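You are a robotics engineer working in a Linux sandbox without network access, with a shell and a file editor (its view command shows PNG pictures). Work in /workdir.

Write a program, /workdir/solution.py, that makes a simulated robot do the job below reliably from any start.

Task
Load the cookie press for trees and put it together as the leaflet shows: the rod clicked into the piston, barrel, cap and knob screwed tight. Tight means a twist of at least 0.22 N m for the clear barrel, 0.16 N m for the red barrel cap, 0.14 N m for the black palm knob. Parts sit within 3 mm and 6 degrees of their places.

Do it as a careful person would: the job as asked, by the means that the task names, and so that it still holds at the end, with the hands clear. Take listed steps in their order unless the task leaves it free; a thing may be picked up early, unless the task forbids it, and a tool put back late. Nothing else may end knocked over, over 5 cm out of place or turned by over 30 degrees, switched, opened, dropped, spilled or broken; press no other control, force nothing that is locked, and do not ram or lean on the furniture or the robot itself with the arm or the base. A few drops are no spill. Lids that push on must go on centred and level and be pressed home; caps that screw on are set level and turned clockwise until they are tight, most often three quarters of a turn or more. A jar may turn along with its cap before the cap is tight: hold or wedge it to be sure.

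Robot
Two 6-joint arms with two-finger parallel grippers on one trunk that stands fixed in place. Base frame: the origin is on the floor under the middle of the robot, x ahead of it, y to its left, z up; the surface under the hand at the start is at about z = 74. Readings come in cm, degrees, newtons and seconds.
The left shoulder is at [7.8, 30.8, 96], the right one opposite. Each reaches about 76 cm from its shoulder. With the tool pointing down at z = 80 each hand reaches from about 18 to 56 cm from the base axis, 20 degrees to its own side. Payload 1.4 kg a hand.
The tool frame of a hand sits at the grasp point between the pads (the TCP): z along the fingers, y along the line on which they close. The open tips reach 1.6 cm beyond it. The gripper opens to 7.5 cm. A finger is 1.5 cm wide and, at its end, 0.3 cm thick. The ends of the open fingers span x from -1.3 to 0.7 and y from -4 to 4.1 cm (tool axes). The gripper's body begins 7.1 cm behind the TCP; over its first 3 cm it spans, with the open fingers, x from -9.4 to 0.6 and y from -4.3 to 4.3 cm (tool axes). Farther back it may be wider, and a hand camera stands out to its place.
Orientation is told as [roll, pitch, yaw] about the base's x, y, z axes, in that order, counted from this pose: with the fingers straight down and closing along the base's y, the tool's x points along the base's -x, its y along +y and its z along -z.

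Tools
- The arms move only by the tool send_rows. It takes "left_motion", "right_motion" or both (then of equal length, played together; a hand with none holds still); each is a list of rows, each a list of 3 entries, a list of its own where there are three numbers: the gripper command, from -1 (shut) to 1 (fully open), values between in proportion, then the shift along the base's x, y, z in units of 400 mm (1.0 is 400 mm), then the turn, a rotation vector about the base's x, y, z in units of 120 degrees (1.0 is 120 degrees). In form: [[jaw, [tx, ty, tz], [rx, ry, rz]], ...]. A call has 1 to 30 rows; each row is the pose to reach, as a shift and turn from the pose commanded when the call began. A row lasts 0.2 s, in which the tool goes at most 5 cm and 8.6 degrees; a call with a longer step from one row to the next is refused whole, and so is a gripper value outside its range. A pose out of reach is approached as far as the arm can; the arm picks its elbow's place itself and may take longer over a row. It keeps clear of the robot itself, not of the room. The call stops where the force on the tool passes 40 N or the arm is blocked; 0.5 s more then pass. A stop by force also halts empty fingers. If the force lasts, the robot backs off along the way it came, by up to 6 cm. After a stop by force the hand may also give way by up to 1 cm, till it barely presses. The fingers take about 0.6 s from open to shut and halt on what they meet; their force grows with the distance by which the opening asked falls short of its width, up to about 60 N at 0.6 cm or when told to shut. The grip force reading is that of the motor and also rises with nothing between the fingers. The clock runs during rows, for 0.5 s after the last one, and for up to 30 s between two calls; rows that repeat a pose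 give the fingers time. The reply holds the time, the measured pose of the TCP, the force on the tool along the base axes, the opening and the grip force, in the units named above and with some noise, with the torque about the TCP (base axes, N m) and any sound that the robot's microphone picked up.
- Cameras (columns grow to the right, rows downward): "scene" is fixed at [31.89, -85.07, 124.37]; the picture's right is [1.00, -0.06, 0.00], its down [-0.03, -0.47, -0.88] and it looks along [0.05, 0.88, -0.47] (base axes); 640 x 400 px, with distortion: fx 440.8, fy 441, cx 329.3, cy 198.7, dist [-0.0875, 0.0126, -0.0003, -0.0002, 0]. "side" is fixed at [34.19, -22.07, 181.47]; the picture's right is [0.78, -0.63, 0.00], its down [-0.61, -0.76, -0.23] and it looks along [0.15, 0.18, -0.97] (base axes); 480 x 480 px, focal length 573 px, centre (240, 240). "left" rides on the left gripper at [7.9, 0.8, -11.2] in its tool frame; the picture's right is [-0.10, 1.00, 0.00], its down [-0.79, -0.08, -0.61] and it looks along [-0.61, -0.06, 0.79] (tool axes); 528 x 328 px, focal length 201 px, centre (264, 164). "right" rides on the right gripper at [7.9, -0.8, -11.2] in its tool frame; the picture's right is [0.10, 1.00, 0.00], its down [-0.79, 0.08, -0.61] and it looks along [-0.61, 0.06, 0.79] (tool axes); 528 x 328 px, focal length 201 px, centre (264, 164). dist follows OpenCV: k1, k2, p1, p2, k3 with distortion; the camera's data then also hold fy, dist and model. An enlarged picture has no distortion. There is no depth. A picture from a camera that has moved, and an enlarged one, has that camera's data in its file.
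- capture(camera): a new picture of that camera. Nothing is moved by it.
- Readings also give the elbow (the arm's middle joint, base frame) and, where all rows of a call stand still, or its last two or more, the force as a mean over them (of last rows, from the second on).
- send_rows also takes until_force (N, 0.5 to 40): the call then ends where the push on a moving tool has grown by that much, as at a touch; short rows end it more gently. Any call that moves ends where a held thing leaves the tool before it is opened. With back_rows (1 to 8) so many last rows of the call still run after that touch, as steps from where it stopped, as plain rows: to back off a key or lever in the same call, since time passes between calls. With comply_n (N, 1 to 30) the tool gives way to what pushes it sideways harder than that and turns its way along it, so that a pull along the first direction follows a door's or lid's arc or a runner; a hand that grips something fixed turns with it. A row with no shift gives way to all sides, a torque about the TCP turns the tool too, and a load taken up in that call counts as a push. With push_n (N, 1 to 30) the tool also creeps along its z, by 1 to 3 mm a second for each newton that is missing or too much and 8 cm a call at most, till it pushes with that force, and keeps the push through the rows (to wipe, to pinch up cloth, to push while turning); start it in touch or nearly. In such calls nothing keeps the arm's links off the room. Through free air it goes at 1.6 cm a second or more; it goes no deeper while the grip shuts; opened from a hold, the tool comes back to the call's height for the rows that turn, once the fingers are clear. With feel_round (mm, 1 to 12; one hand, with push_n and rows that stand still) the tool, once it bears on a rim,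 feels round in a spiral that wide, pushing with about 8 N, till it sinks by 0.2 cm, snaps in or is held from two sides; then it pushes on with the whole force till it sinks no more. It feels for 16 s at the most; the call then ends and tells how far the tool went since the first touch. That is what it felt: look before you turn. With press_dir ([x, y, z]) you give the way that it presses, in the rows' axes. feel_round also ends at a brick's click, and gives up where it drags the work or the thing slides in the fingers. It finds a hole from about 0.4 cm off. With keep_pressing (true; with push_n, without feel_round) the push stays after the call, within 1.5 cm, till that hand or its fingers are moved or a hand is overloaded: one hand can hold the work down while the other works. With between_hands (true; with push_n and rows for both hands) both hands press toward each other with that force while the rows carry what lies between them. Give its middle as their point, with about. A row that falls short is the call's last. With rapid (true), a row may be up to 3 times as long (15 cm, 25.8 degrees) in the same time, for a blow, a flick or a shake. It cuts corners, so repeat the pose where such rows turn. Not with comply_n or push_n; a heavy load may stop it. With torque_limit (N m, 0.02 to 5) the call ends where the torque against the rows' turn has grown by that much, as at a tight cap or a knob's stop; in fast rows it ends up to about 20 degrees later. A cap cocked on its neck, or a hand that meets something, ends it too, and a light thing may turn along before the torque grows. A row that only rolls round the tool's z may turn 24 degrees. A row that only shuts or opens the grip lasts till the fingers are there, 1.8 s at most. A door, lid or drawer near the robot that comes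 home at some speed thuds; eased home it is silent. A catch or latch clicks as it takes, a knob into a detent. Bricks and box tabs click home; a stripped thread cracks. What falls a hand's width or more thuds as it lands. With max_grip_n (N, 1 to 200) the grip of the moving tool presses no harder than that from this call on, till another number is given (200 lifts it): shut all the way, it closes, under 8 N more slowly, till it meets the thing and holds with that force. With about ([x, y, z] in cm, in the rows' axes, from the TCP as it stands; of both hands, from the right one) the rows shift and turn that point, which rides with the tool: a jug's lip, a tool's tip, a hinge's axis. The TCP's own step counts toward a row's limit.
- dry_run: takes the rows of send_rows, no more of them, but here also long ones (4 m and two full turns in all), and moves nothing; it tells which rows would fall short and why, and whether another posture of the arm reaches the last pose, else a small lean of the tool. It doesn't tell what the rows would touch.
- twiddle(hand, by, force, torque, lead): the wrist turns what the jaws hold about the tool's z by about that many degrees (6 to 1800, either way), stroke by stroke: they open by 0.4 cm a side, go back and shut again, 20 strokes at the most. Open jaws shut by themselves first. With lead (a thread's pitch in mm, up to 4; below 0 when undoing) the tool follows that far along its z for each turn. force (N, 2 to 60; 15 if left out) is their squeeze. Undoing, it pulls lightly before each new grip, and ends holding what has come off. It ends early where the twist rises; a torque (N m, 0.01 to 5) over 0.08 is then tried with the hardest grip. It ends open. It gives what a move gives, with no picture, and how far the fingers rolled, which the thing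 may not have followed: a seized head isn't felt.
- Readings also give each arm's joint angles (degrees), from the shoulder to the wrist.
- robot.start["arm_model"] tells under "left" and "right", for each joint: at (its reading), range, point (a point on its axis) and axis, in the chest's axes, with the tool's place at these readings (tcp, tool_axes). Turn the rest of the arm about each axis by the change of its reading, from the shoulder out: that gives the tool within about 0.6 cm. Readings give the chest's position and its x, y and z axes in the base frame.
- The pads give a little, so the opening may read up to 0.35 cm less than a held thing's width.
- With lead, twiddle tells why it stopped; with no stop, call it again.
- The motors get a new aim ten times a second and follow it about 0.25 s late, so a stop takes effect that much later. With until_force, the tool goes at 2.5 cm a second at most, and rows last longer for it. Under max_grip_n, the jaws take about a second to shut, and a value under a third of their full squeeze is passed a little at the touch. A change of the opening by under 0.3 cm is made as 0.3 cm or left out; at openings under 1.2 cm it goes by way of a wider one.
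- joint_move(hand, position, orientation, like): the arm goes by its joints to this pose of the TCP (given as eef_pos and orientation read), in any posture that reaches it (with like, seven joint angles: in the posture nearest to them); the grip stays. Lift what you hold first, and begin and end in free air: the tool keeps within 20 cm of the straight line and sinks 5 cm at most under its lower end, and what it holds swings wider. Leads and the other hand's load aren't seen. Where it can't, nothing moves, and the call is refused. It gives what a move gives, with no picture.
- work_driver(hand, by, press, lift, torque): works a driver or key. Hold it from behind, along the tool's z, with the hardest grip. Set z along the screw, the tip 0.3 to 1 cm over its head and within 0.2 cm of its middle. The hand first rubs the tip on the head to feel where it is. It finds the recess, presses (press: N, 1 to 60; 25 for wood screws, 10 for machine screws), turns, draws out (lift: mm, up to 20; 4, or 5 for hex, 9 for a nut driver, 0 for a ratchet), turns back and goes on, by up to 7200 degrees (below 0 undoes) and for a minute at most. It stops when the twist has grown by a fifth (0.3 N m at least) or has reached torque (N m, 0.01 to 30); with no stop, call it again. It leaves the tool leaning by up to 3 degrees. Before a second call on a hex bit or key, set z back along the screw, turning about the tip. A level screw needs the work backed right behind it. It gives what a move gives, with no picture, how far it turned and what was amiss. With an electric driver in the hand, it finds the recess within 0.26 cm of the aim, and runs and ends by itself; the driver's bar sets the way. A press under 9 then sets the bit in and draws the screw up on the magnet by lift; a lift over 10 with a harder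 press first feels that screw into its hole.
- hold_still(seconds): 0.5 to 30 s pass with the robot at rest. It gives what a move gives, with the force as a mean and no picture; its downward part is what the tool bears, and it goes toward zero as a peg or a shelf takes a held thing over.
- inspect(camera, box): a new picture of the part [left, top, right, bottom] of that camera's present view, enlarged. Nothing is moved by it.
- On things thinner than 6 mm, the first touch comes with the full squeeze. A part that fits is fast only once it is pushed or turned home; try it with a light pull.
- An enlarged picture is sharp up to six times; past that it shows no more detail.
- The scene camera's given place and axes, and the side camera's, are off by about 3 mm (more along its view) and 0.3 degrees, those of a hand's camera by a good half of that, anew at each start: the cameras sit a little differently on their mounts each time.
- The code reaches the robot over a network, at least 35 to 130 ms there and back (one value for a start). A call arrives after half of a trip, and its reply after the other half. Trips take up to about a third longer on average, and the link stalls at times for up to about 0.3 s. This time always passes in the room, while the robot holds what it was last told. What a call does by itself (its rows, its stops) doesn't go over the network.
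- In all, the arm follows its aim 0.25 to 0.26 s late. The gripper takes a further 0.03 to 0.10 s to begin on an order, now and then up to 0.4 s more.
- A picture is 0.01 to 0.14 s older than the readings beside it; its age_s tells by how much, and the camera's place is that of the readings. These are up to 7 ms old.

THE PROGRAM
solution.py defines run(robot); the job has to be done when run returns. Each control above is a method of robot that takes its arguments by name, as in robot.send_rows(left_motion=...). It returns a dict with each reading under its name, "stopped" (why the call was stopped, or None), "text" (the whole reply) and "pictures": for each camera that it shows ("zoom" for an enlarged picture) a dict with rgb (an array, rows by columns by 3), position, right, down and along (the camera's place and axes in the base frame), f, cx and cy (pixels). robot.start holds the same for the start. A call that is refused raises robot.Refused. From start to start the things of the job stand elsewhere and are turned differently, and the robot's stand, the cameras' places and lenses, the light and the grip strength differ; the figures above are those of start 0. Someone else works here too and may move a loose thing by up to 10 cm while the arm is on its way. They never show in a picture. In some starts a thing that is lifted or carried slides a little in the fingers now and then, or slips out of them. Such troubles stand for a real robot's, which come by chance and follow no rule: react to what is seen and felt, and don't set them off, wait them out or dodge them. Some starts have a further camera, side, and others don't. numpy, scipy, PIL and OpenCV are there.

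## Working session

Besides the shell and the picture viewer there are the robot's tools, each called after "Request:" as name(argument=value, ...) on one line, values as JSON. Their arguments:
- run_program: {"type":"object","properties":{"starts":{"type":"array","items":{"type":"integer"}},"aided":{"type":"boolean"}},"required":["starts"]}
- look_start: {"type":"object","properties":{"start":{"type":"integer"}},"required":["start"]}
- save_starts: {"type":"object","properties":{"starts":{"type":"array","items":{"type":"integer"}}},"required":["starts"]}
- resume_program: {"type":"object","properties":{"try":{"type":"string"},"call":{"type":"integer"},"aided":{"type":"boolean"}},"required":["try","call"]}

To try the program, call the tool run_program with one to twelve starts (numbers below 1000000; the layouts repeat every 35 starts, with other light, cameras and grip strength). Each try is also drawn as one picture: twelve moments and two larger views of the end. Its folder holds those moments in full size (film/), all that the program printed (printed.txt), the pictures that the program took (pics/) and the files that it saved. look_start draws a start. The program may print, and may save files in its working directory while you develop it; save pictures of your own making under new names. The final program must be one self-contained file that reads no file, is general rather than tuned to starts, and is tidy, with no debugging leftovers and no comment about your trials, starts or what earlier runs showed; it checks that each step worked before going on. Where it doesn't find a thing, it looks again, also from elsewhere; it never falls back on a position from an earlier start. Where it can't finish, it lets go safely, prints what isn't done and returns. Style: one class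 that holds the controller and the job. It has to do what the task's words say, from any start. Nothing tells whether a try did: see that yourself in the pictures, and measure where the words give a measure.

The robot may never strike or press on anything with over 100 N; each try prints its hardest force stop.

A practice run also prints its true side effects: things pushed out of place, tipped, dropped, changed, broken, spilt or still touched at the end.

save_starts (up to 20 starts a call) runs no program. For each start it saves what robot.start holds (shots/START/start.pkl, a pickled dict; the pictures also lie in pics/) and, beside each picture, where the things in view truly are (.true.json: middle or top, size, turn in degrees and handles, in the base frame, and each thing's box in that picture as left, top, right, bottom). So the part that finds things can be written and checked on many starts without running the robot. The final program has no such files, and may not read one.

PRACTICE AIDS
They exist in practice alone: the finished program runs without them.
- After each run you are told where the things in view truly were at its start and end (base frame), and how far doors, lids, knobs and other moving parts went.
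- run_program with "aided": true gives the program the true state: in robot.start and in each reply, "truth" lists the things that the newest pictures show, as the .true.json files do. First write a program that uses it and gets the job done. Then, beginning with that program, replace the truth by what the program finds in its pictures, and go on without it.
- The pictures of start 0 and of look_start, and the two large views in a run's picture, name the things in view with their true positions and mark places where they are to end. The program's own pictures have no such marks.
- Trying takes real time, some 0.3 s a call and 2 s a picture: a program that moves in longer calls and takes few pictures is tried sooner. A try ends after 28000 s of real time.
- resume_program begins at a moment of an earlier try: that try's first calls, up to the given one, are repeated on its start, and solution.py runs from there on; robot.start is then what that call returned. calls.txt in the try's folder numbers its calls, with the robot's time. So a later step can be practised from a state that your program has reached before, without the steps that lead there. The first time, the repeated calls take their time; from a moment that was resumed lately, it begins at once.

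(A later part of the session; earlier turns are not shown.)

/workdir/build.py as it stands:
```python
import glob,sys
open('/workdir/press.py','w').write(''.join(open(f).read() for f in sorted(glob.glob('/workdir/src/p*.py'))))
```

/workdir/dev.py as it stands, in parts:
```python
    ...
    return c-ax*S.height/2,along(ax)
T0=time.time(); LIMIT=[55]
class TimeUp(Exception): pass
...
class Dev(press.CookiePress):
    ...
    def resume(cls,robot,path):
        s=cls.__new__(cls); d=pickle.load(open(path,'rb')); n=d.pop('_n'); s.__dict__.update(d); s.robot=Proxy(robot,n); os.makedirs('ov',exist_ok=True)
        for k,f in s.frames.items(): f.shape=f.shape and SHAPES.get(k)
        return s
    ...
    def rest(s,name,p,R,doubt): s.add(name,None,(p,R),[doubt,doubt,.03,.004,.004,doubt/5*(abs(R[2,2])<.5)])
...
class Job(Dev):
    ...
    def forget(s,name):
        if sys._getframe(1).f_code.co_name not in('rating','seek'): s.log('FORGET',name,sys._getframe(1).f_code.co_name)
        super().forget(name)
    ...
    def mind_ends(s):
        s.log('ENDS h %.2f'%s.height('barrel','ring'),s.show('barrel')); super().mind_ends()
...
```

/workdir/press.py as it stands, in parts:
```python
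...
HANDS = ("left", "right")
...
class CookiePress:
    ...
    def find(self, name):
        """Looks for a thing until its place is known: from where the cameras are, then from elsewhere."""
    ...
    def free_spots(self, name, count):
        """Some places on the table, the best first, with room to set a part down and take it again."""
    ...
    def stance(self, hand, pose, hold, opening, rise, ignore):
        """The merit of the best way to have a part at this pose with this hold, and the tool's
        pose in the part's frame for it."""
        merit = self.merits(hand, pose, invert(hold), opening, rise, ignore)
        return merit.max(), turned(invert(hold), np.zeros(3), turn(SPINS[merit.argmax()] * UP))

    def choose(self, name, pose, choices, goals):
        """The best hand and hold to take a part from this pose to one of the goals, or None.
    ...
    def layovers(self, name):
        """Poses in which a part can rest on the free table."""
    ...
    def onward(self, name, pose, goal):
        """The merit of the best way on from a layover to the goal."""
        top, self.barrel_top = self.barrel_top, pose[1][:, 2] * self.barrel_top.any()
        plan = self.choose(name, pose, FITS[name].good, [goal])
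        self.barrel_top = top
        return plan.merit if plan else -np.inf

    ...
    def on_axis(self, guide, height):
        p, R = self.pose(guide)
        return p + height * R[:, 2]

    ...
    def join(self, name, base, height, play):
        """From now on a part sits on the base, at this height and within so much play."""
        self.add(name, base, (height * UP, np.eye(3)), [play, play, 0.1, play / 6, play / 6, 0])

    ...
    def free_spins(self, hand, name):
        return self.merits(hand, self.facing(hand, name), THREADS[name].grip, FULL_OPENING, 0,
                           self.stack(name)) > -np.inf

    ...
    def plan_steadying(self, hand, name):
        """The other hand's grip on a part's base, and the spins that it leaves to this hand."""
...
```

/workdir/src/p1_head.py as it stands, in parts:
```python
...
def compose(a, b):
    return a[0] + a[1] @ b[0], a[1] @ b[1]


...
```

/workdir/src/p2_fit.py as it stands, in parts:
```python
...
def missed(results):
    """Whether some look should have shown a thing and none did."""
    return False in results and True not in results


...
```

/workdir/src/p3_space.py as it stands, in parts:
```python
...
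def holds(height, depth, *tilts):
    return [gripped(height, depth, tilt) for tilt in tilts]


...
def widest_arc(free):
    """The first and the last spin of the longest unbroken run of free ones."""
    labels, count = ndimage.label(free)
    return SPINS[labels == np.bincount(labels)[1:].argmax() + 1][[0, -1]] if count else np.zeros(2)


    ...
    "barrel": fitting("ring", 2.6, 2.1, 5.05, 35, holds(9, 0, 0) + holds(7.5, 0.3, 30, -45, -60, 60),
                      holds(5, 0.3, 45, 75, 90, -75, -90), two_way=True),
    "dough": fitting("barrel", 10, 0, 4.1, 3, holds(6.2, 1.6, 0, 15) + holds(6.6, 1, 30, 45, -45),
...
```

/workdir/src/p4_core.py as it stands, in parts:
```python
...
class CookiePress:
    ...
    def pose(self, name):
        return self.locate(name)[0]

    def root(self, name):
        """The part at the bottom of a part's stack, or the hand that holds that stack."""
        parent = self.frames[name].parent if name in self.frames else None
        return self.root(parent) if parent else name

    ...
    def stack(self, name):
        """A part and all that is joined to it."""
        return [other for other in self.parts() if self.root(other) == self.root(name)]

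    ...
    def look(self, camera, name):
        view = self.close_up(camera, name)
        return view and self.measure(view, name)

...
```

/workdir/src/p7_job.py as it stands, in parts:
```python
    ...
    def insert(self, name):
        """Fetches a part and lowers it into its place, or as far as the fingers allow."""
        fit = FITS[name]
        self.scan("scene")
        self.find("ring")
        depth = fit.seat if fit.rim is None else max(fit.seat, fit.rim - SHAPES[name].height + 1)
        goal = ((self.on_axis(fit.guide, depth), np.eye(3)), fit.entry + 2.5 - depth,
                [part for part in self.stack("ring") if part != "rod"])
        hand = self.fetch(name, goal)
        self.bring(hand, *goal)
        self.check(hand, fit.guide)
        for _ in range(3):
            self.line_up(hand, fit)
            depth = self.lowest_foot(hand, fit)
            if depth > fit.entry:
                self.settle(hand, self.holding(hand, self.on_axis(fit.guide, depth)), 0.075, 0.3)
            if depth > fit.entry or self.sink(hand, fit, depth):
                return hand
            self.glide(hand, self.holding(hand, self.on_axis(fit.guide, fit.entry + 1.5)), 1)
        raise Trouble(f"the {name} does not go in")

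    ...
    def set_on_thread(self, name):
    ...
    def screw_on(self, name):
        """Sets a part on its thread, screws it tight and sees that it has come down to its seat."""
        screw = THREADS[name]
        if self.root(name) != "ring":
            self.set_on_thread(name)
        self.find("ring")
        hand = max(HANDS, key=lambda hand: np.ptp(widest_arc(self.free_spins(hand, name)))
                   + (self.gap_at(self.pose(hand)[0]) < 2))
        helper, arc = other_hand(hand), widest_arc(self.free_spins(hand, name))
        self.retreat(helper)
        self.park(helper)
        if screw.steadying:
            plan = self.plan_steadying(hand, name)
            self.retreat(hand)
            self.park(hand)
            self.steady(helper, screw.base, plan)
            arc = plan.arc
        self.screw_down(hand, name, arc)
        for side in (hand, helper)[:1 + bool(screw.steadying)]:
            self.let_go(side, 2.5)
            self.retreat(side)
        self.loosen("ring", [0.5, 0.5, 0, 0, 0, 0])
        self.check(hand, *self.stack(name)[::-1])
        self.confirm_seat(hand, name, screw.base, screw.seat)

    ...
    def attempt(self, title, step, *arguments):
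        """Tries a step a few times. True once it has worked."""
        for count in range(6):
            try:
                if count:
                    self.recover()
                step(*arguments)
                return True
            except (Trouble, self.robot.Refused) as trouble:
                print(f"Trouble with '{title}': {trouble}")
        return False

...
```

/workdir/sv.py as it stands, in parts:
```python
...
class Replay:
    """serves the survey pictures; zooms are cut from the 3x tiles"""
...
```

```bash
cd /workdir; cat src/p2_fit.py; cat t6.py; cat sv.py; cat ev lg; nproc; free -g
```

```text
# ---------------------------------------------------------------- pictures

# Ranges of hue in degrees, saturation and brightness.
TINTS = {
    "table": ((200, 232), (0.16, 0.7), (0.14, 0.7)),
    "red": ((-14, 9), (0.55, 1), (0.12, 1)),
    "orange": ((8, 29), (0.62, 1), (0.12, 1)),
    "yellow": ((32, 58), (0.68, 1), (0.45, 1)),
    "wood": ((24, 50), (0.3, 0.8), (0.15, 0.85)),
    "tan": ((28, 60), (0.2, 0.7), (0.25, 1)),
    "green": ((90, 185), (0.25, 1), (0.03, 1)),
    "pink": ((-50, -5), (0.2, 0.62), (0.35, 1)),
    "white": ((-90, 270), (0, 0.22), (0.33, 1)),
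    "black": ((-90, 270), (0, 1), (0, 0.17)),
    "steel": ((-90, 270), (0, 1), (0, 1)),
    "clear": ((150, 228), (0.04, 0.5), (0.2, 1)),
}


def tinted(colours, tint):
    low, high = np.array(TINTS[tint], np.float32).T
    return ((colours >= low) & (colours <= high)).all(-1)


def as_view(picture):
    """A picture freed of distortion, with its colours, and in tones with even noise."""
    rgb, f = np.asarray(picture["rgb"], np.uint8), picture["f"]
    centre = np.array([picture["cx"], picture["cy"]]) - 0.5
    distortion = np.array(picture.get("dist", np.zeros(5)), float)
    if distortion.any():
        rgb = cv2.undistort(rgb, np.array([[f, 0, centre[0]], [0, f, centre[1]], UP]), distortion)
    axes = np.stack([picture["right"], picture["down"], picture["along"]], 1)
    colours = cv2.cvtColor(cv2.GaussianBlur(rgb.astype(np.float32) / 255, (0, 0), 0.8), cv2.COLOR_RGB2HSV)
    colours[..., 0] = (colours[..., 0] + 90) % 360 - 90
    return Record(rgb=rgb, f=f, centre=centre, size=np.array(rgb.shape[1::-1]), bulge=distortion[0],
                  pose=(np.array(picture["position"], float), turn(turn_vector(axes))), colours=colours,
                  tone=cv2.GaussianBlur(16 * np.sqrt(rgb.astype(np.float32) + 8), (0, 0), 0.8))


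def project(view, points):
    local = (points - view.pose[0]) @ view.pose[1]
    return view.centre + view.f * local[..., :2] / np.maximum(local[..., 2:], 0.1)


def framed(view, points, border=3):
    pixels = project(view, points)
    return ((pixels > border) & (pixels < view.size - 1 - border)).all(-1)


def sample(image, pixels):
    """An image's values at the pixels, or at its border for those beyond it."""
    column, row = (np.clip(pixels[..., k] + 0.5, 0, image.shape[1 - k] - 1).astype(int) for k in (0, 1))
    return image[row, column]


# ---------------------------------------------------------------- fitting outlines to pictures

def nudged(pose, motion):
    return pose[0] + motion[:3], turn(motion[3:6]) @ pose[1]


def visible_outline(view, shape, pose, hidden, count):
    """About so many outline points in the body's frame, less those that can't be seen."""
    points, tangents = outline(shape, (view.pose[0] - pose[0]) @ pose[1], shape.girth / count)
    world = points @ pose[1].T + pose[0]
    seen = framed(view, world) & ~hidden(world)
    return Record(points=points[seen], tangents=tangents[seen], share=seen.mean(), tint=shape.tint,
                  inner=0.8 * points[seen] + 0.1 * shape.height * UP)


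def edge_model(view, edges, pose):
    """Pixels and normals of outline points, and their motion as the body shifts, turns, swells."""
    arms = edges.points @ pose[1].T
    local = (arms + pose[0] - view.pose[0]) @ view.pose[1]
    depth, axes = np.maximum(local[:, 2:], 0.1), view.pose[1].T
    slope = (axes[:2] - (local[:, :2] / depth)[..., None] * axes[2]) * (view.f / depth)[..., None]
    outward = unit(edges.points * [1, 1, 0]) @ pose[1].T
    direction = unit(dot(slope, (edges.tangents @ pose[1].T)[:, None]))
    return Record(pixels=view.centre + view.f * local[:, :2] / depth,
                  normals=direction[:, ::-1] * [1, -1],
                  inner=project(view, edges.inner @ pose[1].T + pose[0]),
                  motion=np.concatenate([slope, np.cross(arms[:, None], slope),
                                         slope @ outward[..., None]], 2))


def nearest_edges(view, pixels, normals, reach):
    """Offset along each normal to the likeliest edge, and the contrast of that edge."""
    offsets = np.arange(-reach - 1.5, reach + 1.6, 0.5)
    profile = 0
    for side in (-1.5, 0, 1.5):
        at = (pixels + side * normals[:, ::-1] * [1, -1])[:, None] + offsets[:, None] * normals[:, None]
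        profile = profile + cv2.remap(view.tone, at.astype(np.float32), None, cv2.INTER_LINEAR,
                                      borderMode=cv2.BORDER_REPLICATE) / 3
    slope = np.linalg.norm(profile[:, 2:] - profile[:, :-2], axis=2)
    before, here, after, offsets = slope[:, :-2], slope[:, 1:-1], slope[:, 2:], offsets[2:-2]
    merit = ((here >= before) & (here > after)) * np.minimum(here, 25)
    best = np.arange(len(pixels)), (merit * np.exp(-1.4 * (offsets / reach) ** 2)).argmax(1)
    bend = np.minimum(before[best] - 2 * here[best] + after[best], -1e-6)
    return offsets[best[1]] + 0.25 * np.clip((before[best] - after[best]) / bend, -1, 1), merit[best]


def edge_maps(view, blur):
    """How strongly an edge runs near each second pixel, for eight directions of its normal."""
    gx, gy = (cv2.Sobel(view.tone, cv2.CV_32F, *order) / 8 for order in ((1, 0), (0, 1)))
    xx, xy, yy = (cv2.pyrDown(dot(a, b)) for a, b in ((gx, gx), (gx, gy), (gy, gy)))
    maps = []
    for c, s in heading(np.arange(8) * np.pi / 8)[:, :2].astype(np.float32):
        strength = np.sqrt(np.clip(c * c * xx + 2 * c * s * xy + s * s * yy, 0, 64)) / 8
        maps.append(cv2.GaussianBlur(strength, (0, 0), blur / 2) * max(1, blur / 3))
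    return np.pad(maps - 0.8 * np.mean(maps, 0), ((0, 0), (1, 1), (1, 1)))


def likely_motions(view, model, tint, prior):
    """A few distinct small motions under which the outline lies near edges round its tint."""
    root = np.linalg.cholesky(prior)
    motion = model.motion[..., :6] @ root
    spread = np.sqrt((motion ** 2).sum((1, 2)).mean())
    if spread < 1.5:
        return [np.zeros(6)]
    random = np.random.default_rng(0)
    maps, matches = edge_maps(view, np.clip(spread / 8, 1.2, 6)), tinted(view.colours, tint)
    bins = np.round(np.arctan2(*model.normals.T[::-1]) * 8 / np.pi).astype(int) % 8
    draws = 1.4 * random.standard_normal((2500, 6))
    for scatter in (0.4, 0.2, None):
        moves = np.tensordot(draws, motion, (1, 2))
        at = np.clip(((model.pixels + moves) / 2 + 1.5).astype(int), 0, np.array(maps.shape[:0:-1]) - 1)
        merit = (120 * maps[bins, at[..., 1], at[..., 0]].mean(1)
                 + 20 * sample(matches, model.inner + moves).mean(1) - dot(draws, draws) / 2)
        draws = draws[np.argsort(-merit)]
        if scatter:
            draws = np.repeat(draws[:60], 20, 0) + scatter * random.standard_normal((1200, 6))
    across, chosen = dot(motion.transpose(2, 0, 1), model.normals), []
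    while len(draws) and len(chosen) < 3:
        chosen.append(root @ draws[0])
        draws = draws[((draws - draws[0]) @ across).std(1) > 2]
    return chosen + [np.zeros(6)]


def refine(view, edges, pose, prior, motion):
    """Pulls the outline onto the nearest edges; tells how well it fits and what it measures."""
    firmness = np.diag([0.0] * 6 + [1 / 0.012 ** 2])
    stiffness = firmness + np.pad(np.linalg.inv(prior), (0, 1))
    motion = np.r_[motion, 0]
    for reach in (7, 5, 4, 3, 2.5):
        model = edge_model(view, edges, nudged(pose, motion))
        rows = dot(model.motion.transpose(2, 0, 1), model.normals).T
        start = model.pixels + model.normals * rows[:, 6:] * motion[6]
        offsets, contrast = nearest_edges(view, start, model.normals, reach)
        values = offsets + rows @ motion
        for _ in range(4):
            misses = values - rows @ motion
            weights = np.clip(contrast / 8, 0, 1) / (1 + (4 * misses / reach) ** 2) * 150 / len(rows)
            info, pull = rows.T @ (rows * weights[:, None]), rows.T @ (weights * values)
            motion = np.linalg.solve(info + stiffness, pull)
    support = np.mean(np.clip((contrast - 1.5) / 3, 0, 1) * np.exp(-(misses / 1.2) ** 2))
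    info = info + firmness
    return Record(motion=motion[:6], support=support, surprise=motion @ stiffness @ motion,
                  match=tinted(sample(view.colours, model.inner), edges.tint).mean(), share=edges.share,
                  info=info[:6, :6] - np.outer(info[6, :6], info[6, :6]) / info[6, 6],
                  pull=pull[:6] - info[6, :6] * pull[6] / info[6, 6])


def fit_outline(view, shape, pose, prior, hidden):
    """The best fit of a body near its expected pose, or None if too little of it is in sight."""
    prior = prior + 1e-7 * np.eye(6)
    few = visible_outline(view, shape, pose, hidden, 200)
    if few.share < 0.3:
        return None
    fits = [refine(view, few, pose, prior, motion)
            for motion in likely_motions(view, edge_model(view, few, pose), shape.tint, prior)]
    motion = max(fits, key=lambda fit: 80 * fit.support + 20 * fit.match - fit.surprise / 2).motion
    many = visible_outline(view, shape, nudged(pose, motion), hidden, 600)
    return refine(view, many, pose, prior, motion) if many.share > 0.3 else None


def missed(results):
    """Whether some look should have shown a thing and none did."""
    return False in results and True not in results


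def as_measurement(fit, sight_line):
    """Rows, values and noise by which a fit measures the body's motion against the camera."""
    strength, directions = np.linalg.eigh(fit.info)
    root, directions = np.sqrt(strength[strength > 0.01]), directions.T[strength > 0.01]
    rows = root[:, None] * directions
    floor = np.diag([0.01 ** 2] * 3 + [(0.25 * DEG) ** 2] * 3)
    floor[:3, :3] += np.outer(sight_line, sight_line) * 0.002 ** 2
    return rows, directions @ fit.pull / root, np.eye(len(root)) + rows @ floor @ rows.T



# ---------------------------------------------------------------- searching pictures

GRID = np.stack(np.meshgrid(np.arange(14.0, 90), np.arange(-70.0, 71), [TABLE_Z], indexing="ij"), -1)[:, :, 0]


def rests(name, fallen):
    """The ways in which a thing may rest: the height of its middle, and how it is turned."""
    shape = SHAPES[name]
    if name == "leaflet":
        return [(13.3, turn(yaw * DEG * UP) @ turn([60 * DEG, 0, 0])) for yaw in range(-170, -9, 5)]
    if name in ("disc", "star", "heart"):
        return [(height, np.eye(3)) for height in (2.35, 0.15)[:1 + fallen]]
    if name == "rack" or name == "rod" and not fallen:
        return []
    ways = [(shape.height / 2, np.eye(3))]
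    if name in ("barrel", "dough") or fallen and name in ("rod", "collar"):
        step = 6 if name == "rod" else 15
        ways += [(shape.radius, along(heading(yaw * DEG))) for yaw in range(0, 180, step)]
    return ways


def silhouette(shape, R, sights):
    """Offsets from a thing's middle to points round its silhouette, for many lines of sight."""
    if shape.flat:
        return np.tile(outline(shape, None, shape.girth / 30)[0] @ R.T, (len(sights), 1, 1))
    side = unit(np.cross(sights, R[:, 2]))[:, None]
    forward = np.cross(R[:, 2], side) * np.sign(sights @ R[:, 2])[:, None, None]
    angles = np.linspace(0, np.pi, 7)[:, None]
    end = shape.radius * (np.cos(angles) * side - np.sin(angles) * forward) + shape.height / 2 * R[:, 2]
    flanks = np.linspace(-0.3, 0.3, 2 + int(shape.height / 3))[:, None] * shape.height * R[:, 2]
    half = np.concatenate([end, shape.radius * side + flanks], 1)
    return np.concatenate([half, -half], 1)


def likeness(view, shape, centres, R):
    """How much the picture looks as if the thing's middle were at each of these places."""
    sights = unit(centres - view.pose[0])
    rim = silhouette(shape, R, sights)
    out = 0.7 * unit(rim - dot(rim, sights[:, None])[..., None] * sights[:, None])
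    inside, outside = (sample(view.colours, project(view, centres[:, None] + offsets)) for offsets in
                       (np.concatenate([rim - 0.6 * out, (0.9 if shape.flat else 0.5) * rim], 1), rim + out))
    own, beyond, table = tinted(inside, shape.tint), tinted(outside, shape.tint), tinted(outside, "table")
    if shape.tint in ("clear", "steel"):
        level = np.median(outside[..., 2], axis=1, keepdims=True) + 0.02
        own, beyond = (matches & (stands_out(colours, level, shape.tint))
                       for matches, colours in ((own, inside), (beyond, outside)))
    ground = (table | tinted(outside, "wood")).mean(1)
    return own.mean(1) - (0.3 if shape.flat else 0.8) * beyond.mean(1) + np.minimum(ground, 0.5)


def stands_out(colours, level, tint):
    """Clear plastic is paler than the table round it, and steel darker, paler or greyer."""
    ratio = colours[..., 2] / level
    if tint == "clear":
        return ratio > 1.13
    return ((ratio < 0.75) | (ratio > 1.4)) & (colours[..., 1] < 0.6) | (colours[..., 1] < 0.2)


def sightings(view, shape, ways, usable):
    """The places of its middle and the turns at which a picture may show the thing, best first."""
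    found, chosen = [], []
    cells = (GRID[::2, ::2] if shape.flat else GRID).reshape(-1, 3)
    for height, R in ways:
        centres = cells[framed(view, cells + height * UP, 0)] + height * UP
        merit = likeness(view, shape, centres, R)
        best = np.argsort(-merit)[:min(1500 // len(ways), (merit > 0.9).sum())]
        found += [(merit[k], centres[k], R) for k in best[usable(centres[best])]]
    for _, centre, R in sorted(found, key=lambda sighting: -sighting[0]):
        sight = centre - view.pose[0]
        if all(np.linalg.norm(np.cross(sight, unit(other - view.pose[0]))) > 2.5
               or abs(R[:, 2] @ turns[:, 2]) < 0.8 for other, turns in chosen):
            chosen.append((centre, R))
        if len(chosen) == 10:
            break
    return chosen


def grazed(centres, radius, points, eye):
    """Which lines from the points to the eye pass through a sphere round one of the centres."""
    rays, offsets = (eye - points)[:, None], centres - points[:, None]
    nearest = np.clip(dot(offsets, rays) / dot(rays, rays), 0, 1)[..., None] * rays
    return (np.linalg.norm(offsets - nearest, axis=2) < radius).any(1)
from sv import *
class P(Dev): pass
for k in eval(sys.argv[1]):
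    os.chdir('/tmp/o%d'%k); s=P.resume(Replay(k),'ck.pkl'); t=time.time(); out=[]
    site=s.free_spots('ring',1)[0]; goal=((site,np.eye(3)),3,[])
    def how(name,goal):
        fit=FITS[name]; plan=s.choose(name,s.pose(name),fit.good,[goal])
        if plan: return '%s:%s%.0f'%(name[:3],plan.hand[0],plan.merit)
        spots=[(q,np.eye(3)) for q in s.free_spots(name,10)]; spots=[(q,3,[]) for q in spots if s.choose(name,q,fit.good[:2],[goal])]
        plan=s.choose(name,s.pose(name),fit.spare,spots)
        return '%s:VIA%s%s'%(name[:3],plan.hand[0],plan.goal[0][:2].astype(int)) if plan else name+':NONE(%d)'%len(spots)
    out.append(how('ring',goal)); s.rest('ring',site,np.eye(3),.1)
    for name in ('disc','barrel','dough','piston','rod','cap','collar','knob'):
        fit=FITS[name]; depth=fit.seat if fit.rim is None else max(fit.seat,fit.rim-SHAPES[name].height+1)
        out.append(how(name,((s.on_axis(fit.guide,depth),np.eye(3)),fit.entry+2.5-depth,s.stack('ring'))))
        if name in THREADS:
            sc=THREADS[name]; s.join(name,sc.base,sc.seat,.05); r=''
            for h in HANDS:
                try: a='%.0f'%(np.ptp(s.plan_steadying(h,name).arc)/DEG) if name=='knob' else ''
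                except Trouble: a='X'
                r+=' %.0f/%s'%(np.ptp(widest_arc(s.free_spins(h,name)))/DEG,a)
            out.append('('+r[1:]+')')
        else: s.join(name,fit.guide,fit.seat,.05)
    print(k,'%.0fs'%(time.time()-t),site[:2],*out,flush=True)
from dev import *
import glob
class Replay:
    """serves the survey pictures; zooms are cut from the 3x tiles"""
    Refused=RuntimeError
    def __init__(s,k):
        s.d=pickle.load(open(glob.glob('/workdir/runs/02[45]_start%d/survey.pkl'%k)[0],'rb')); s.start=dict(s.d['start'],truth=list(s.d['truth'].values())); s.v=None
    def goto(s,i):
        s.v=s.d['views'][i]; s.pics=[dict(p,rgb=cv2.imdecode(p['rgb'],1)) for p in s.v['pics']]; return s.v
    def capture(s,camera): return {'pictures':{camera:s.pics[0]}}
    def inspect(s,camera,box):
        b=s.pics[0]; k=b.get('dist',[0])[0]; c=np.array([b['cx'],b['cy']]); q=(np.array(box,float).reshape(2,2)-c)/b['f']; q=q*(1-k*(q*q).sum(1,keepdims=True))
        f=min(s.pics[1]['f'],640/(q[1,0]-q[0,0]),400/(q[1,1]-q[0,1])); size=np.round((q[1]-q[0])*f).astype(int); cc=-q[0]*f
        def warp(p,im,**k):
            r=f/p['f']; return cv2.warpAffine(im,np.array([[r,0,cc[0]-.5-r*(p['cx']-.5)],[0,r,cc[1]-.5-r*(p['cy']-.5)]]),tuple(int(x) for x in size),**k)
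        out=warp(b,as_view(b).rgb)
        for p in s.pics[1:]:
            m=warp(p,np.ones(p['rgb'].shape[:2],np.float32))>.999
            if m.any(): out[m]=warp(p,p['rgb'])[m]
        return {'pictures':{'zoom':dict(rgb=out,f=f,cx=cc[0],cy=cc[1],**{n:b[n] for n in('position','right','down','along')})}}
class O(Dev):
    overlays=False
    def rating(s,view,name,guess):
        r=super().rating(view,name,guess); f=s.last_fit; T=s.robot.truth.get(name)
        s.log('   rate',name,'f%.0f'%view.f,guess[0],'ax',guess[1][:,2],guess[2],'%.2f'%r,'' if f is None else 'sup %.2f sur %.0f m%.1f sh%.1f'%(f.support,f.surprise,f.match,f.share),'err %.1f'%np.linalg.norm(guess[0]-T['centre']) if T else ''); return r
if __name__=='__main__':
  for k in eval(sys.argv[1]):
    os.makedirs('/tmp/o%d'%k,exist_ok=True); os.chdir('/tmp/o%d'%k); rp=Replay(k); s=O(rp); t=time.time(); out=[]; ims=[]
    for i in eval(sys.argv[2]) if len(sys.argv)>2 else (0,1,2,4,5):
        v=rp.goto(i); s.note(v['reading']); c=v['camera']; s.log('VIEW',i,c)
        s.scan(c); bad=[]
        for n in SHAPES:
            if n not in s.parts(): bad.append('-'+n); continue
            T=s.robot.truth.get(n)
            if T and n!='leaflet':
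                e=np.linalg.norm(middle(SHAPES[n],s.pose(n))-T['centre'])
                if e>(2.2 if i==0 else 1.3): bad.append('%s!%.0f'%(n,e))
        out.append(' '.join(bad))
        v=s.snap(c); im=v.rgb.copy()
        for n in s.parts():
            pose=s.pose(n); e=visible_outline(v,SHAPES[n],pose,lambda p:np.zeros(len(p),bool),400 if SHAPES[n].flat else 50)
            for x,y in np.round(project(v,e.points@pose[1].T+pose[0])).astype(int): im[y,x]=(0,255,0)
        cv2.putText(im,'%d/%d'%(k,i),(3,15),0,.6,(255,255,0),2); cv2.imwrite('/workdir/v/sv_%02d_%d.png'%(k,i),im[...,::-1])
    s.checkpoint('survey') if 0 else pickle.dump({k:v for k,v in s.__dict__.items() if k not in('robot','last_fit')}|{'_n':0},open('ck.pkl','wb'))
    print(k,'%.0fs'%(time.time()-t),' | '.join(out),flush=True)
#!/bin/bash
# events of runs: ./ev 025
for d in /workdir/runs/$1_*; do echo "== $(basename $d)"; grep -E "^(TROUBLE|CRASH|END|FORGET|REFUSED|STEP${2:-XX})" $d/log.txt | cut -c1-${3:-170} | uniq | head -${4:-14}; done
#!/bin/bash
grep -v " none " $1/log.txt | sed -e 's/ d\[[^]]*\] r\[[^]]*\]//' -e 's/ 0\.[0-9]*s$//' -e 's/the force on the tool changed by as much as was/FORCE/' | cut -c1-${3:-190} | tail -n +${2:-1}
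2
               total        used        free      shared  buff/cache   available
Mem:               3           0           3           0           0           3
Swap:              0           0           0
```

```bash
cd /workdir; cat > t6.py <<'E'
from sv import *
class P(Dev): pass
for k in eval(sys.argv[1]):
    os.chdir('/tmp/o%d'%k); s=P.resume(Replay(k),'ck.pkl'); t=time.time(); out=[]
    s.__dict__.setdefault('barrel_top',np.zeros(3))
    site=s.free_spots('ring',1)[0]; goal=((site,np.eye(3)),3,[])
    def how(name,goal):
        fit=FITS[name]; t=time.time(); plan=s.choose(name,s.pose(name),fit.good,[goal])
        if plan: return '%s:%s%.0f'%(name[:3],plan.hand[0],plan.merit)
        spots=[(q,3,[]) for q in s.layovers(name) if s.onward(name,q,goal)>-np.inf]
        plan=s.choose(name,s.pose(name),fit.spare,spots)
        return '%s:VIA%s(%d,%.0fs)'%(name[:3],plan.hand[0],len(spots),time.time()-t) if plan else name+':NONE(%d)'%len(spots)
    out.append(how('ring',goal)); s.rest('ring',site,np.eye(3),.1)
    for name in ('disc','barrel','dough','piston','rod','cap','collar','knob'):
        fit=FITS[name]; depth=fit.seat if fit.rim is None else max(fit.seat,fit.rim-SHAPES[name].height+1)
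        goal=((s.on_axis(fit.guide,depth),np.eye(3)),fit.entry+2.5-depth,[p for p in s.stack('ring') if p!='rod'])
        out.append(how(name,goal))
        if name=='barrel':
            # flip planning
            s.join('barrel','ring',1.5,.05); s.mind=None
            try: s.mind_ends()
            except Trouble: pass
            out.append('FLIP '+how(name,goal))
            t1=time.time(); plan=s.choose(name,s.pose(name),fit.spare,[(q,3,[]) for q in s.layovers(name) if s.onward(name,q,goal)>-np.inf])
            r=''
            for h in HANDS:
              for hold in fit.good:
                hh=compose(hold,(10*UP,np.diag([1.,-1,-1]))) 
                n=sum(s.stance(h,q,hh,7,3,[])[0]>-np.inf and s.onward(name,q,goal)>-np.inf for q in s.layovers(name))
                r+='%d,'%n
              r+=' '
            out.append(r); s.barrel_top=np.zeros(3)
        if name in THREADS:
            sc=THREADS[name]; s.join(name,sc.base,sc.seat,.05); r=''
            for h in HANDS:
                try: a='%.0f'%(np.ptp(s.plan_steadying(h,name).arc)/DEG) if name=='knob' else ''
                except Trouble: a='X'
                r+=' %.0f/%s'%(np.ptp(widest_arc(s.free_spins(h,name)))/DEG,a)
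            out.append('('+r[1:]+')')
        else: s.join(name,fit.guide,fit.seat,.05)
    print(k,'%.0fs'%(time.time()-t),site[:2],*out,flush=True)
E
ls /tmp/o*/ck.pkl | wc -l; (timeout 500 python t6.py "range(0,6)" > /tmp/a.txt 2>&1 & timeout 500 python t6.py "range(6,12)" > /tmp/b.txt 2>&1; wait); cat /tmp/a.txt /tmp/b.txt
```

```text
12
0 23s [31. -3.] rin:r8 dis:l10 bar:l8 FLIP barrel:NONE(46) 0,0,15,17,11, 0,0,15,15,11,  (232/ 232/) dou:l9 pis:l9 rod:r10 cap:r5 (75/ 247/) col:r8 kno:r10 (165/165 218/218)
1 19s [27. -9.] rin:r9 dis:l10 bar:r9 FLIP barrel:NONE(36) 0,0,7,11,4, 0,0,7,10,4,  (232/ 240/) dou:l10 pis:r10 rod:r10 cap:r6 (52/ 247/) col:r8 kno:r10 (150/150 218/45)
2 17s [29. -9.] rin:r8 dis:l9 bar:l8 FLIP barrel:NONE(34) 0,0,10,12,5, 0,0,9,11,8,  (232/ 240/) dou:r10 pis:r10 rod:r10 cap:r6 (52/ 255/) col:r8 kno:r10 (105/105 225/68)
3 22s [30. -2.] rin:r8 dis:l9 bar:l8 FLIP barrel:NONE(45) 0,0,15,18,12, 0,0,13,17,11,  (232/ 240/) dou:l8 pis:l9 rod:r10 cap:r6 (90/ 240/) col:r8 kno:l9 (210/210 225/225)
4 23s [27. -4.] rin:r9 dis:l10 bar:r9 FLIP barrel:NONE(43) 0,0,13,17,9, 0,0,11,15,10,  (232/ 240/) dou:l10 pis:l9 rod:r10 cap:r6 (90/ 247/) col:r7 kno:r9 (195/195 218/218)
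5 24s [27. -8.] rin:r9 dis:l9 bar:r9 FLIP barrel:NONE(48) 0,0,13,16,8, 0,0,12,16,8,  (232/ 240/) dou:r10 pis:r10 rod:r10 cap:r6 (52/ 255/) col:r8 kno:r10 (135/135 225/60)
6 20s [31.  3.] rin:l8 dis:l10 bar:l8 FLIP barrel:NONE(40) 0,0,13,13,7, 0,0,9,10,8,  (232/ 232/) dou:l10 pis:l9 rod:r9 cap:r5 (247/ 75/) col:r7 kno:r9 (210/52 180/180)
7 25s [31. -6.] rin:l9 dis:l9 bar:r9 FLIP barrel:NONE(49) 0,0,16,18,14, 0,0,15,18,13,  (232/ 232/) dou:l9 pis:l9 rod:r10 cap:VIAl(8,1s) (52/ 247/) col:r8 kno:r10 (135/135 218/60)
8 17s [27.  3.] rin:r8 dis:l10 bar:l9 FLIP barrel:NONE(29) 0,0,6,8,2, 0,0,8,8,9,  (240/ 232/) dou:l10 pis:l10 rod:r10 cap:r5 (240/ 247/) col:l8 kno:r9 (225/225 210/210)
9 20s [35.  2.] rin:l9 dis:l9 bar:l8 FLIP barrel:NONE(39) 0,0,12,14,7, 0,0,11,15,14,  (232/ 240/) dou:l8 pis:r10 rod:r10 cap:r3 (82/ 67/) col:r7 kno:r9 (180/180 172/172)
10 23s [26. -9.] rin:r9 dis:l9 bar:r9 FLIP barrel:NONE(43) 0,0,13,14,2, 0,0,12,15,14,  (232/ 240/) dou:l10 pis:r9 rod:r10 cap:r6 (60/ 255/) col:r8 kno:r9 (150/150 225/225)
11 22s [34.  2.] rin:l9 dis:l10 bar:l9 FLIP barrel:NONE(45) 0,0,11,15,10, 0,0,12,17,5,  (240/ 232/) dou:l10 pis:r9 rod:r10 cap:r6 (82/ 82/) col:r8 kno:r9 (180/180 210/210)
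```

```bash
cd /workdir; for d in runs/024_* runs/025_*; do echo $d $(stat -c '%w' $d/log.txt | cut -c12-19) $(stat -c '%y' $d/log.txt | cut -c12-19) $(tail -1 $d/log.txt | cut -c1-50); done; grep STEP runs/025_start4/log.txt; df -h /workdir | tail -1; du -sh runs
```

```text
runs/024_start0 16:34:41 16:36:07 #74 t25 send r n9 j1.00 d[-10.06 -30.38 3.54] p
runs/024_start1 16:35:21 16:36:40 #74 t25 send r n9 j1.00 d[-10.02 -30.24 3.45] p
runs/024_start10 16:35:27 16:36:42 #74 t22 send r n9 j1.00 d[ -9.88 -30.24 3.39] p
runs/024_start11 16:36:04 16:37:09 #74 t24 send r n9 j1.00 d[-10.36 -30.44 3.24] p
runs/024_start2 16:34:41 16:36:10 #74 t26 send r n9 j1.00 d[ -9.92 -30.3 3.73] p
runs/024_start3 16:36:10 16:37:14 #74 t24 send r n9 j1.00 d[ -9.85 -30.05 3.59] p
runs/024_start4 16:36:08 16:37:16 #74 t28 send r n9 j1.00 d[ -9.93 -30.2 3.54] p
runs/024_start5 16:35:25 16:36:48 #74 t26 send r n9 j1.00 d[ -9.99 -30.28 3.59] p
runs/024_start6 16:35:21 16:36:38 #74 t23 send r n9 j1.00 d[ -9.85 -30. 3.68] p
runs/024_start7 16:34:38 16:36:01 #74 t24 send r n9 j1.00 d[ -9.97 -30.27 3.45] p
runs/024_start8 16:34:40 16:36:02 #74 t23 send r n9 j1.00 d[-10.03 -30.23 3.44] p
runs/024_start9 16:36:07 16:37:17 #74 t31 send r n9 j1.00 d[ -9.82 -30.27 3.4 ] p
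runs/025_start0 16:57:41 17:10:09 END t466 calls 348
runs/025_start1 16:57:41 17:09:46 END t453 calls 335
runs/025_start4 16:57:41 19:54:24 END t3757 calls 2913
runs/025_start6 16:57:42 17:04:46 END t248 calls 268
STEP 0 look over the table t0
STEP 1 stand the foot ring up t38
STEP 2 lay the tree disc into the ring t61
STEP 3 screw the barrel tight t108
STEP 4 load the dough t455
STEP 5 put the piston in t522
STEP 6 click the rod into the piston t561
STEP 7 screw the cap tight t610
STEP 8 slide the collar on t788
STEP 9 screw the knob tight t829
STEP 10 clear the hands t3740
/dev/vda        252G  5.3G   76G   7% /
3.3G	runs
```

```bash
cd /workdir; python - <<'E'
import re
def sub(f,a,b,n=1):
    s=open(f).read(); assert s.count(a)>=1,(f,a); open(f,'w').write(s.replace(a,b,n))
sub('src/p3_space.py','holds(5, 0.3, 45, 75, 90, -75, -90), two_way=True)','holds(5, 0.3, 45, 75, 90, -75, -90) + holds(2.5, 0.3, 120, 135, -120),\n                      two_way=True)')
sub('src/p7_job.py','''        if self.root(name) != "ring":
            self.set_on_thread(name)
        self.find("ring")
''','''        self.find("ring")
        if self.root(name) == "ring" and missed([self.look(camera, name) for camera in HANDS + ("scene",)]):
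            self.forget(name)
        if self.root(name) != "ring":
            self.set_on_thread(name)
''')
sub('src/p7_job.py','''        for count in range(6):
            try:
                if count:''','''        for count in range(6):
            try:
                if count:''')
sub('src/p7_job.py','except (Trouble, self.robot.Refused) as trouble:','except (Trouble, self.robot.Refused, np.linalg.LinAlgError) as trouble:')
E
python build.py; sed -i 's/^T0=time.time(); LIMIT=\[55\]/T0=time.time(); LIMIT=[62]/' dev.py; timeout 100 python t6.py "range(0,2)"; cat solution.py
```

```text
0 25s [31. -3.] rin:r8 dis:l10 bar:l8 FLIP bar:VIAr(46,7s) 0,0,15,17,11, 0,0,15,15,11,  (232/ 232/) dou:l9 pis:l9 rod:r10 cap:r5 (75/ 247/) col:r8 kno:r10 (165/165 218/218)
1 21s [27. -9.] rin:r9 dis:l10 bar:r9 FLIP bar:VIAr(36,6s) 0,0,7,11,4, 0,0,7,10,4,  (232/ 240/) dou:l10 pis:r10 rod:r10 cap:r6 (52/ 247/) col:r8 kno:r10 (150/150 218/45)
import sys; sys.path.insert(0,'/workdir')
from dev import *
def run(robot):
    Job(robot).main()
```

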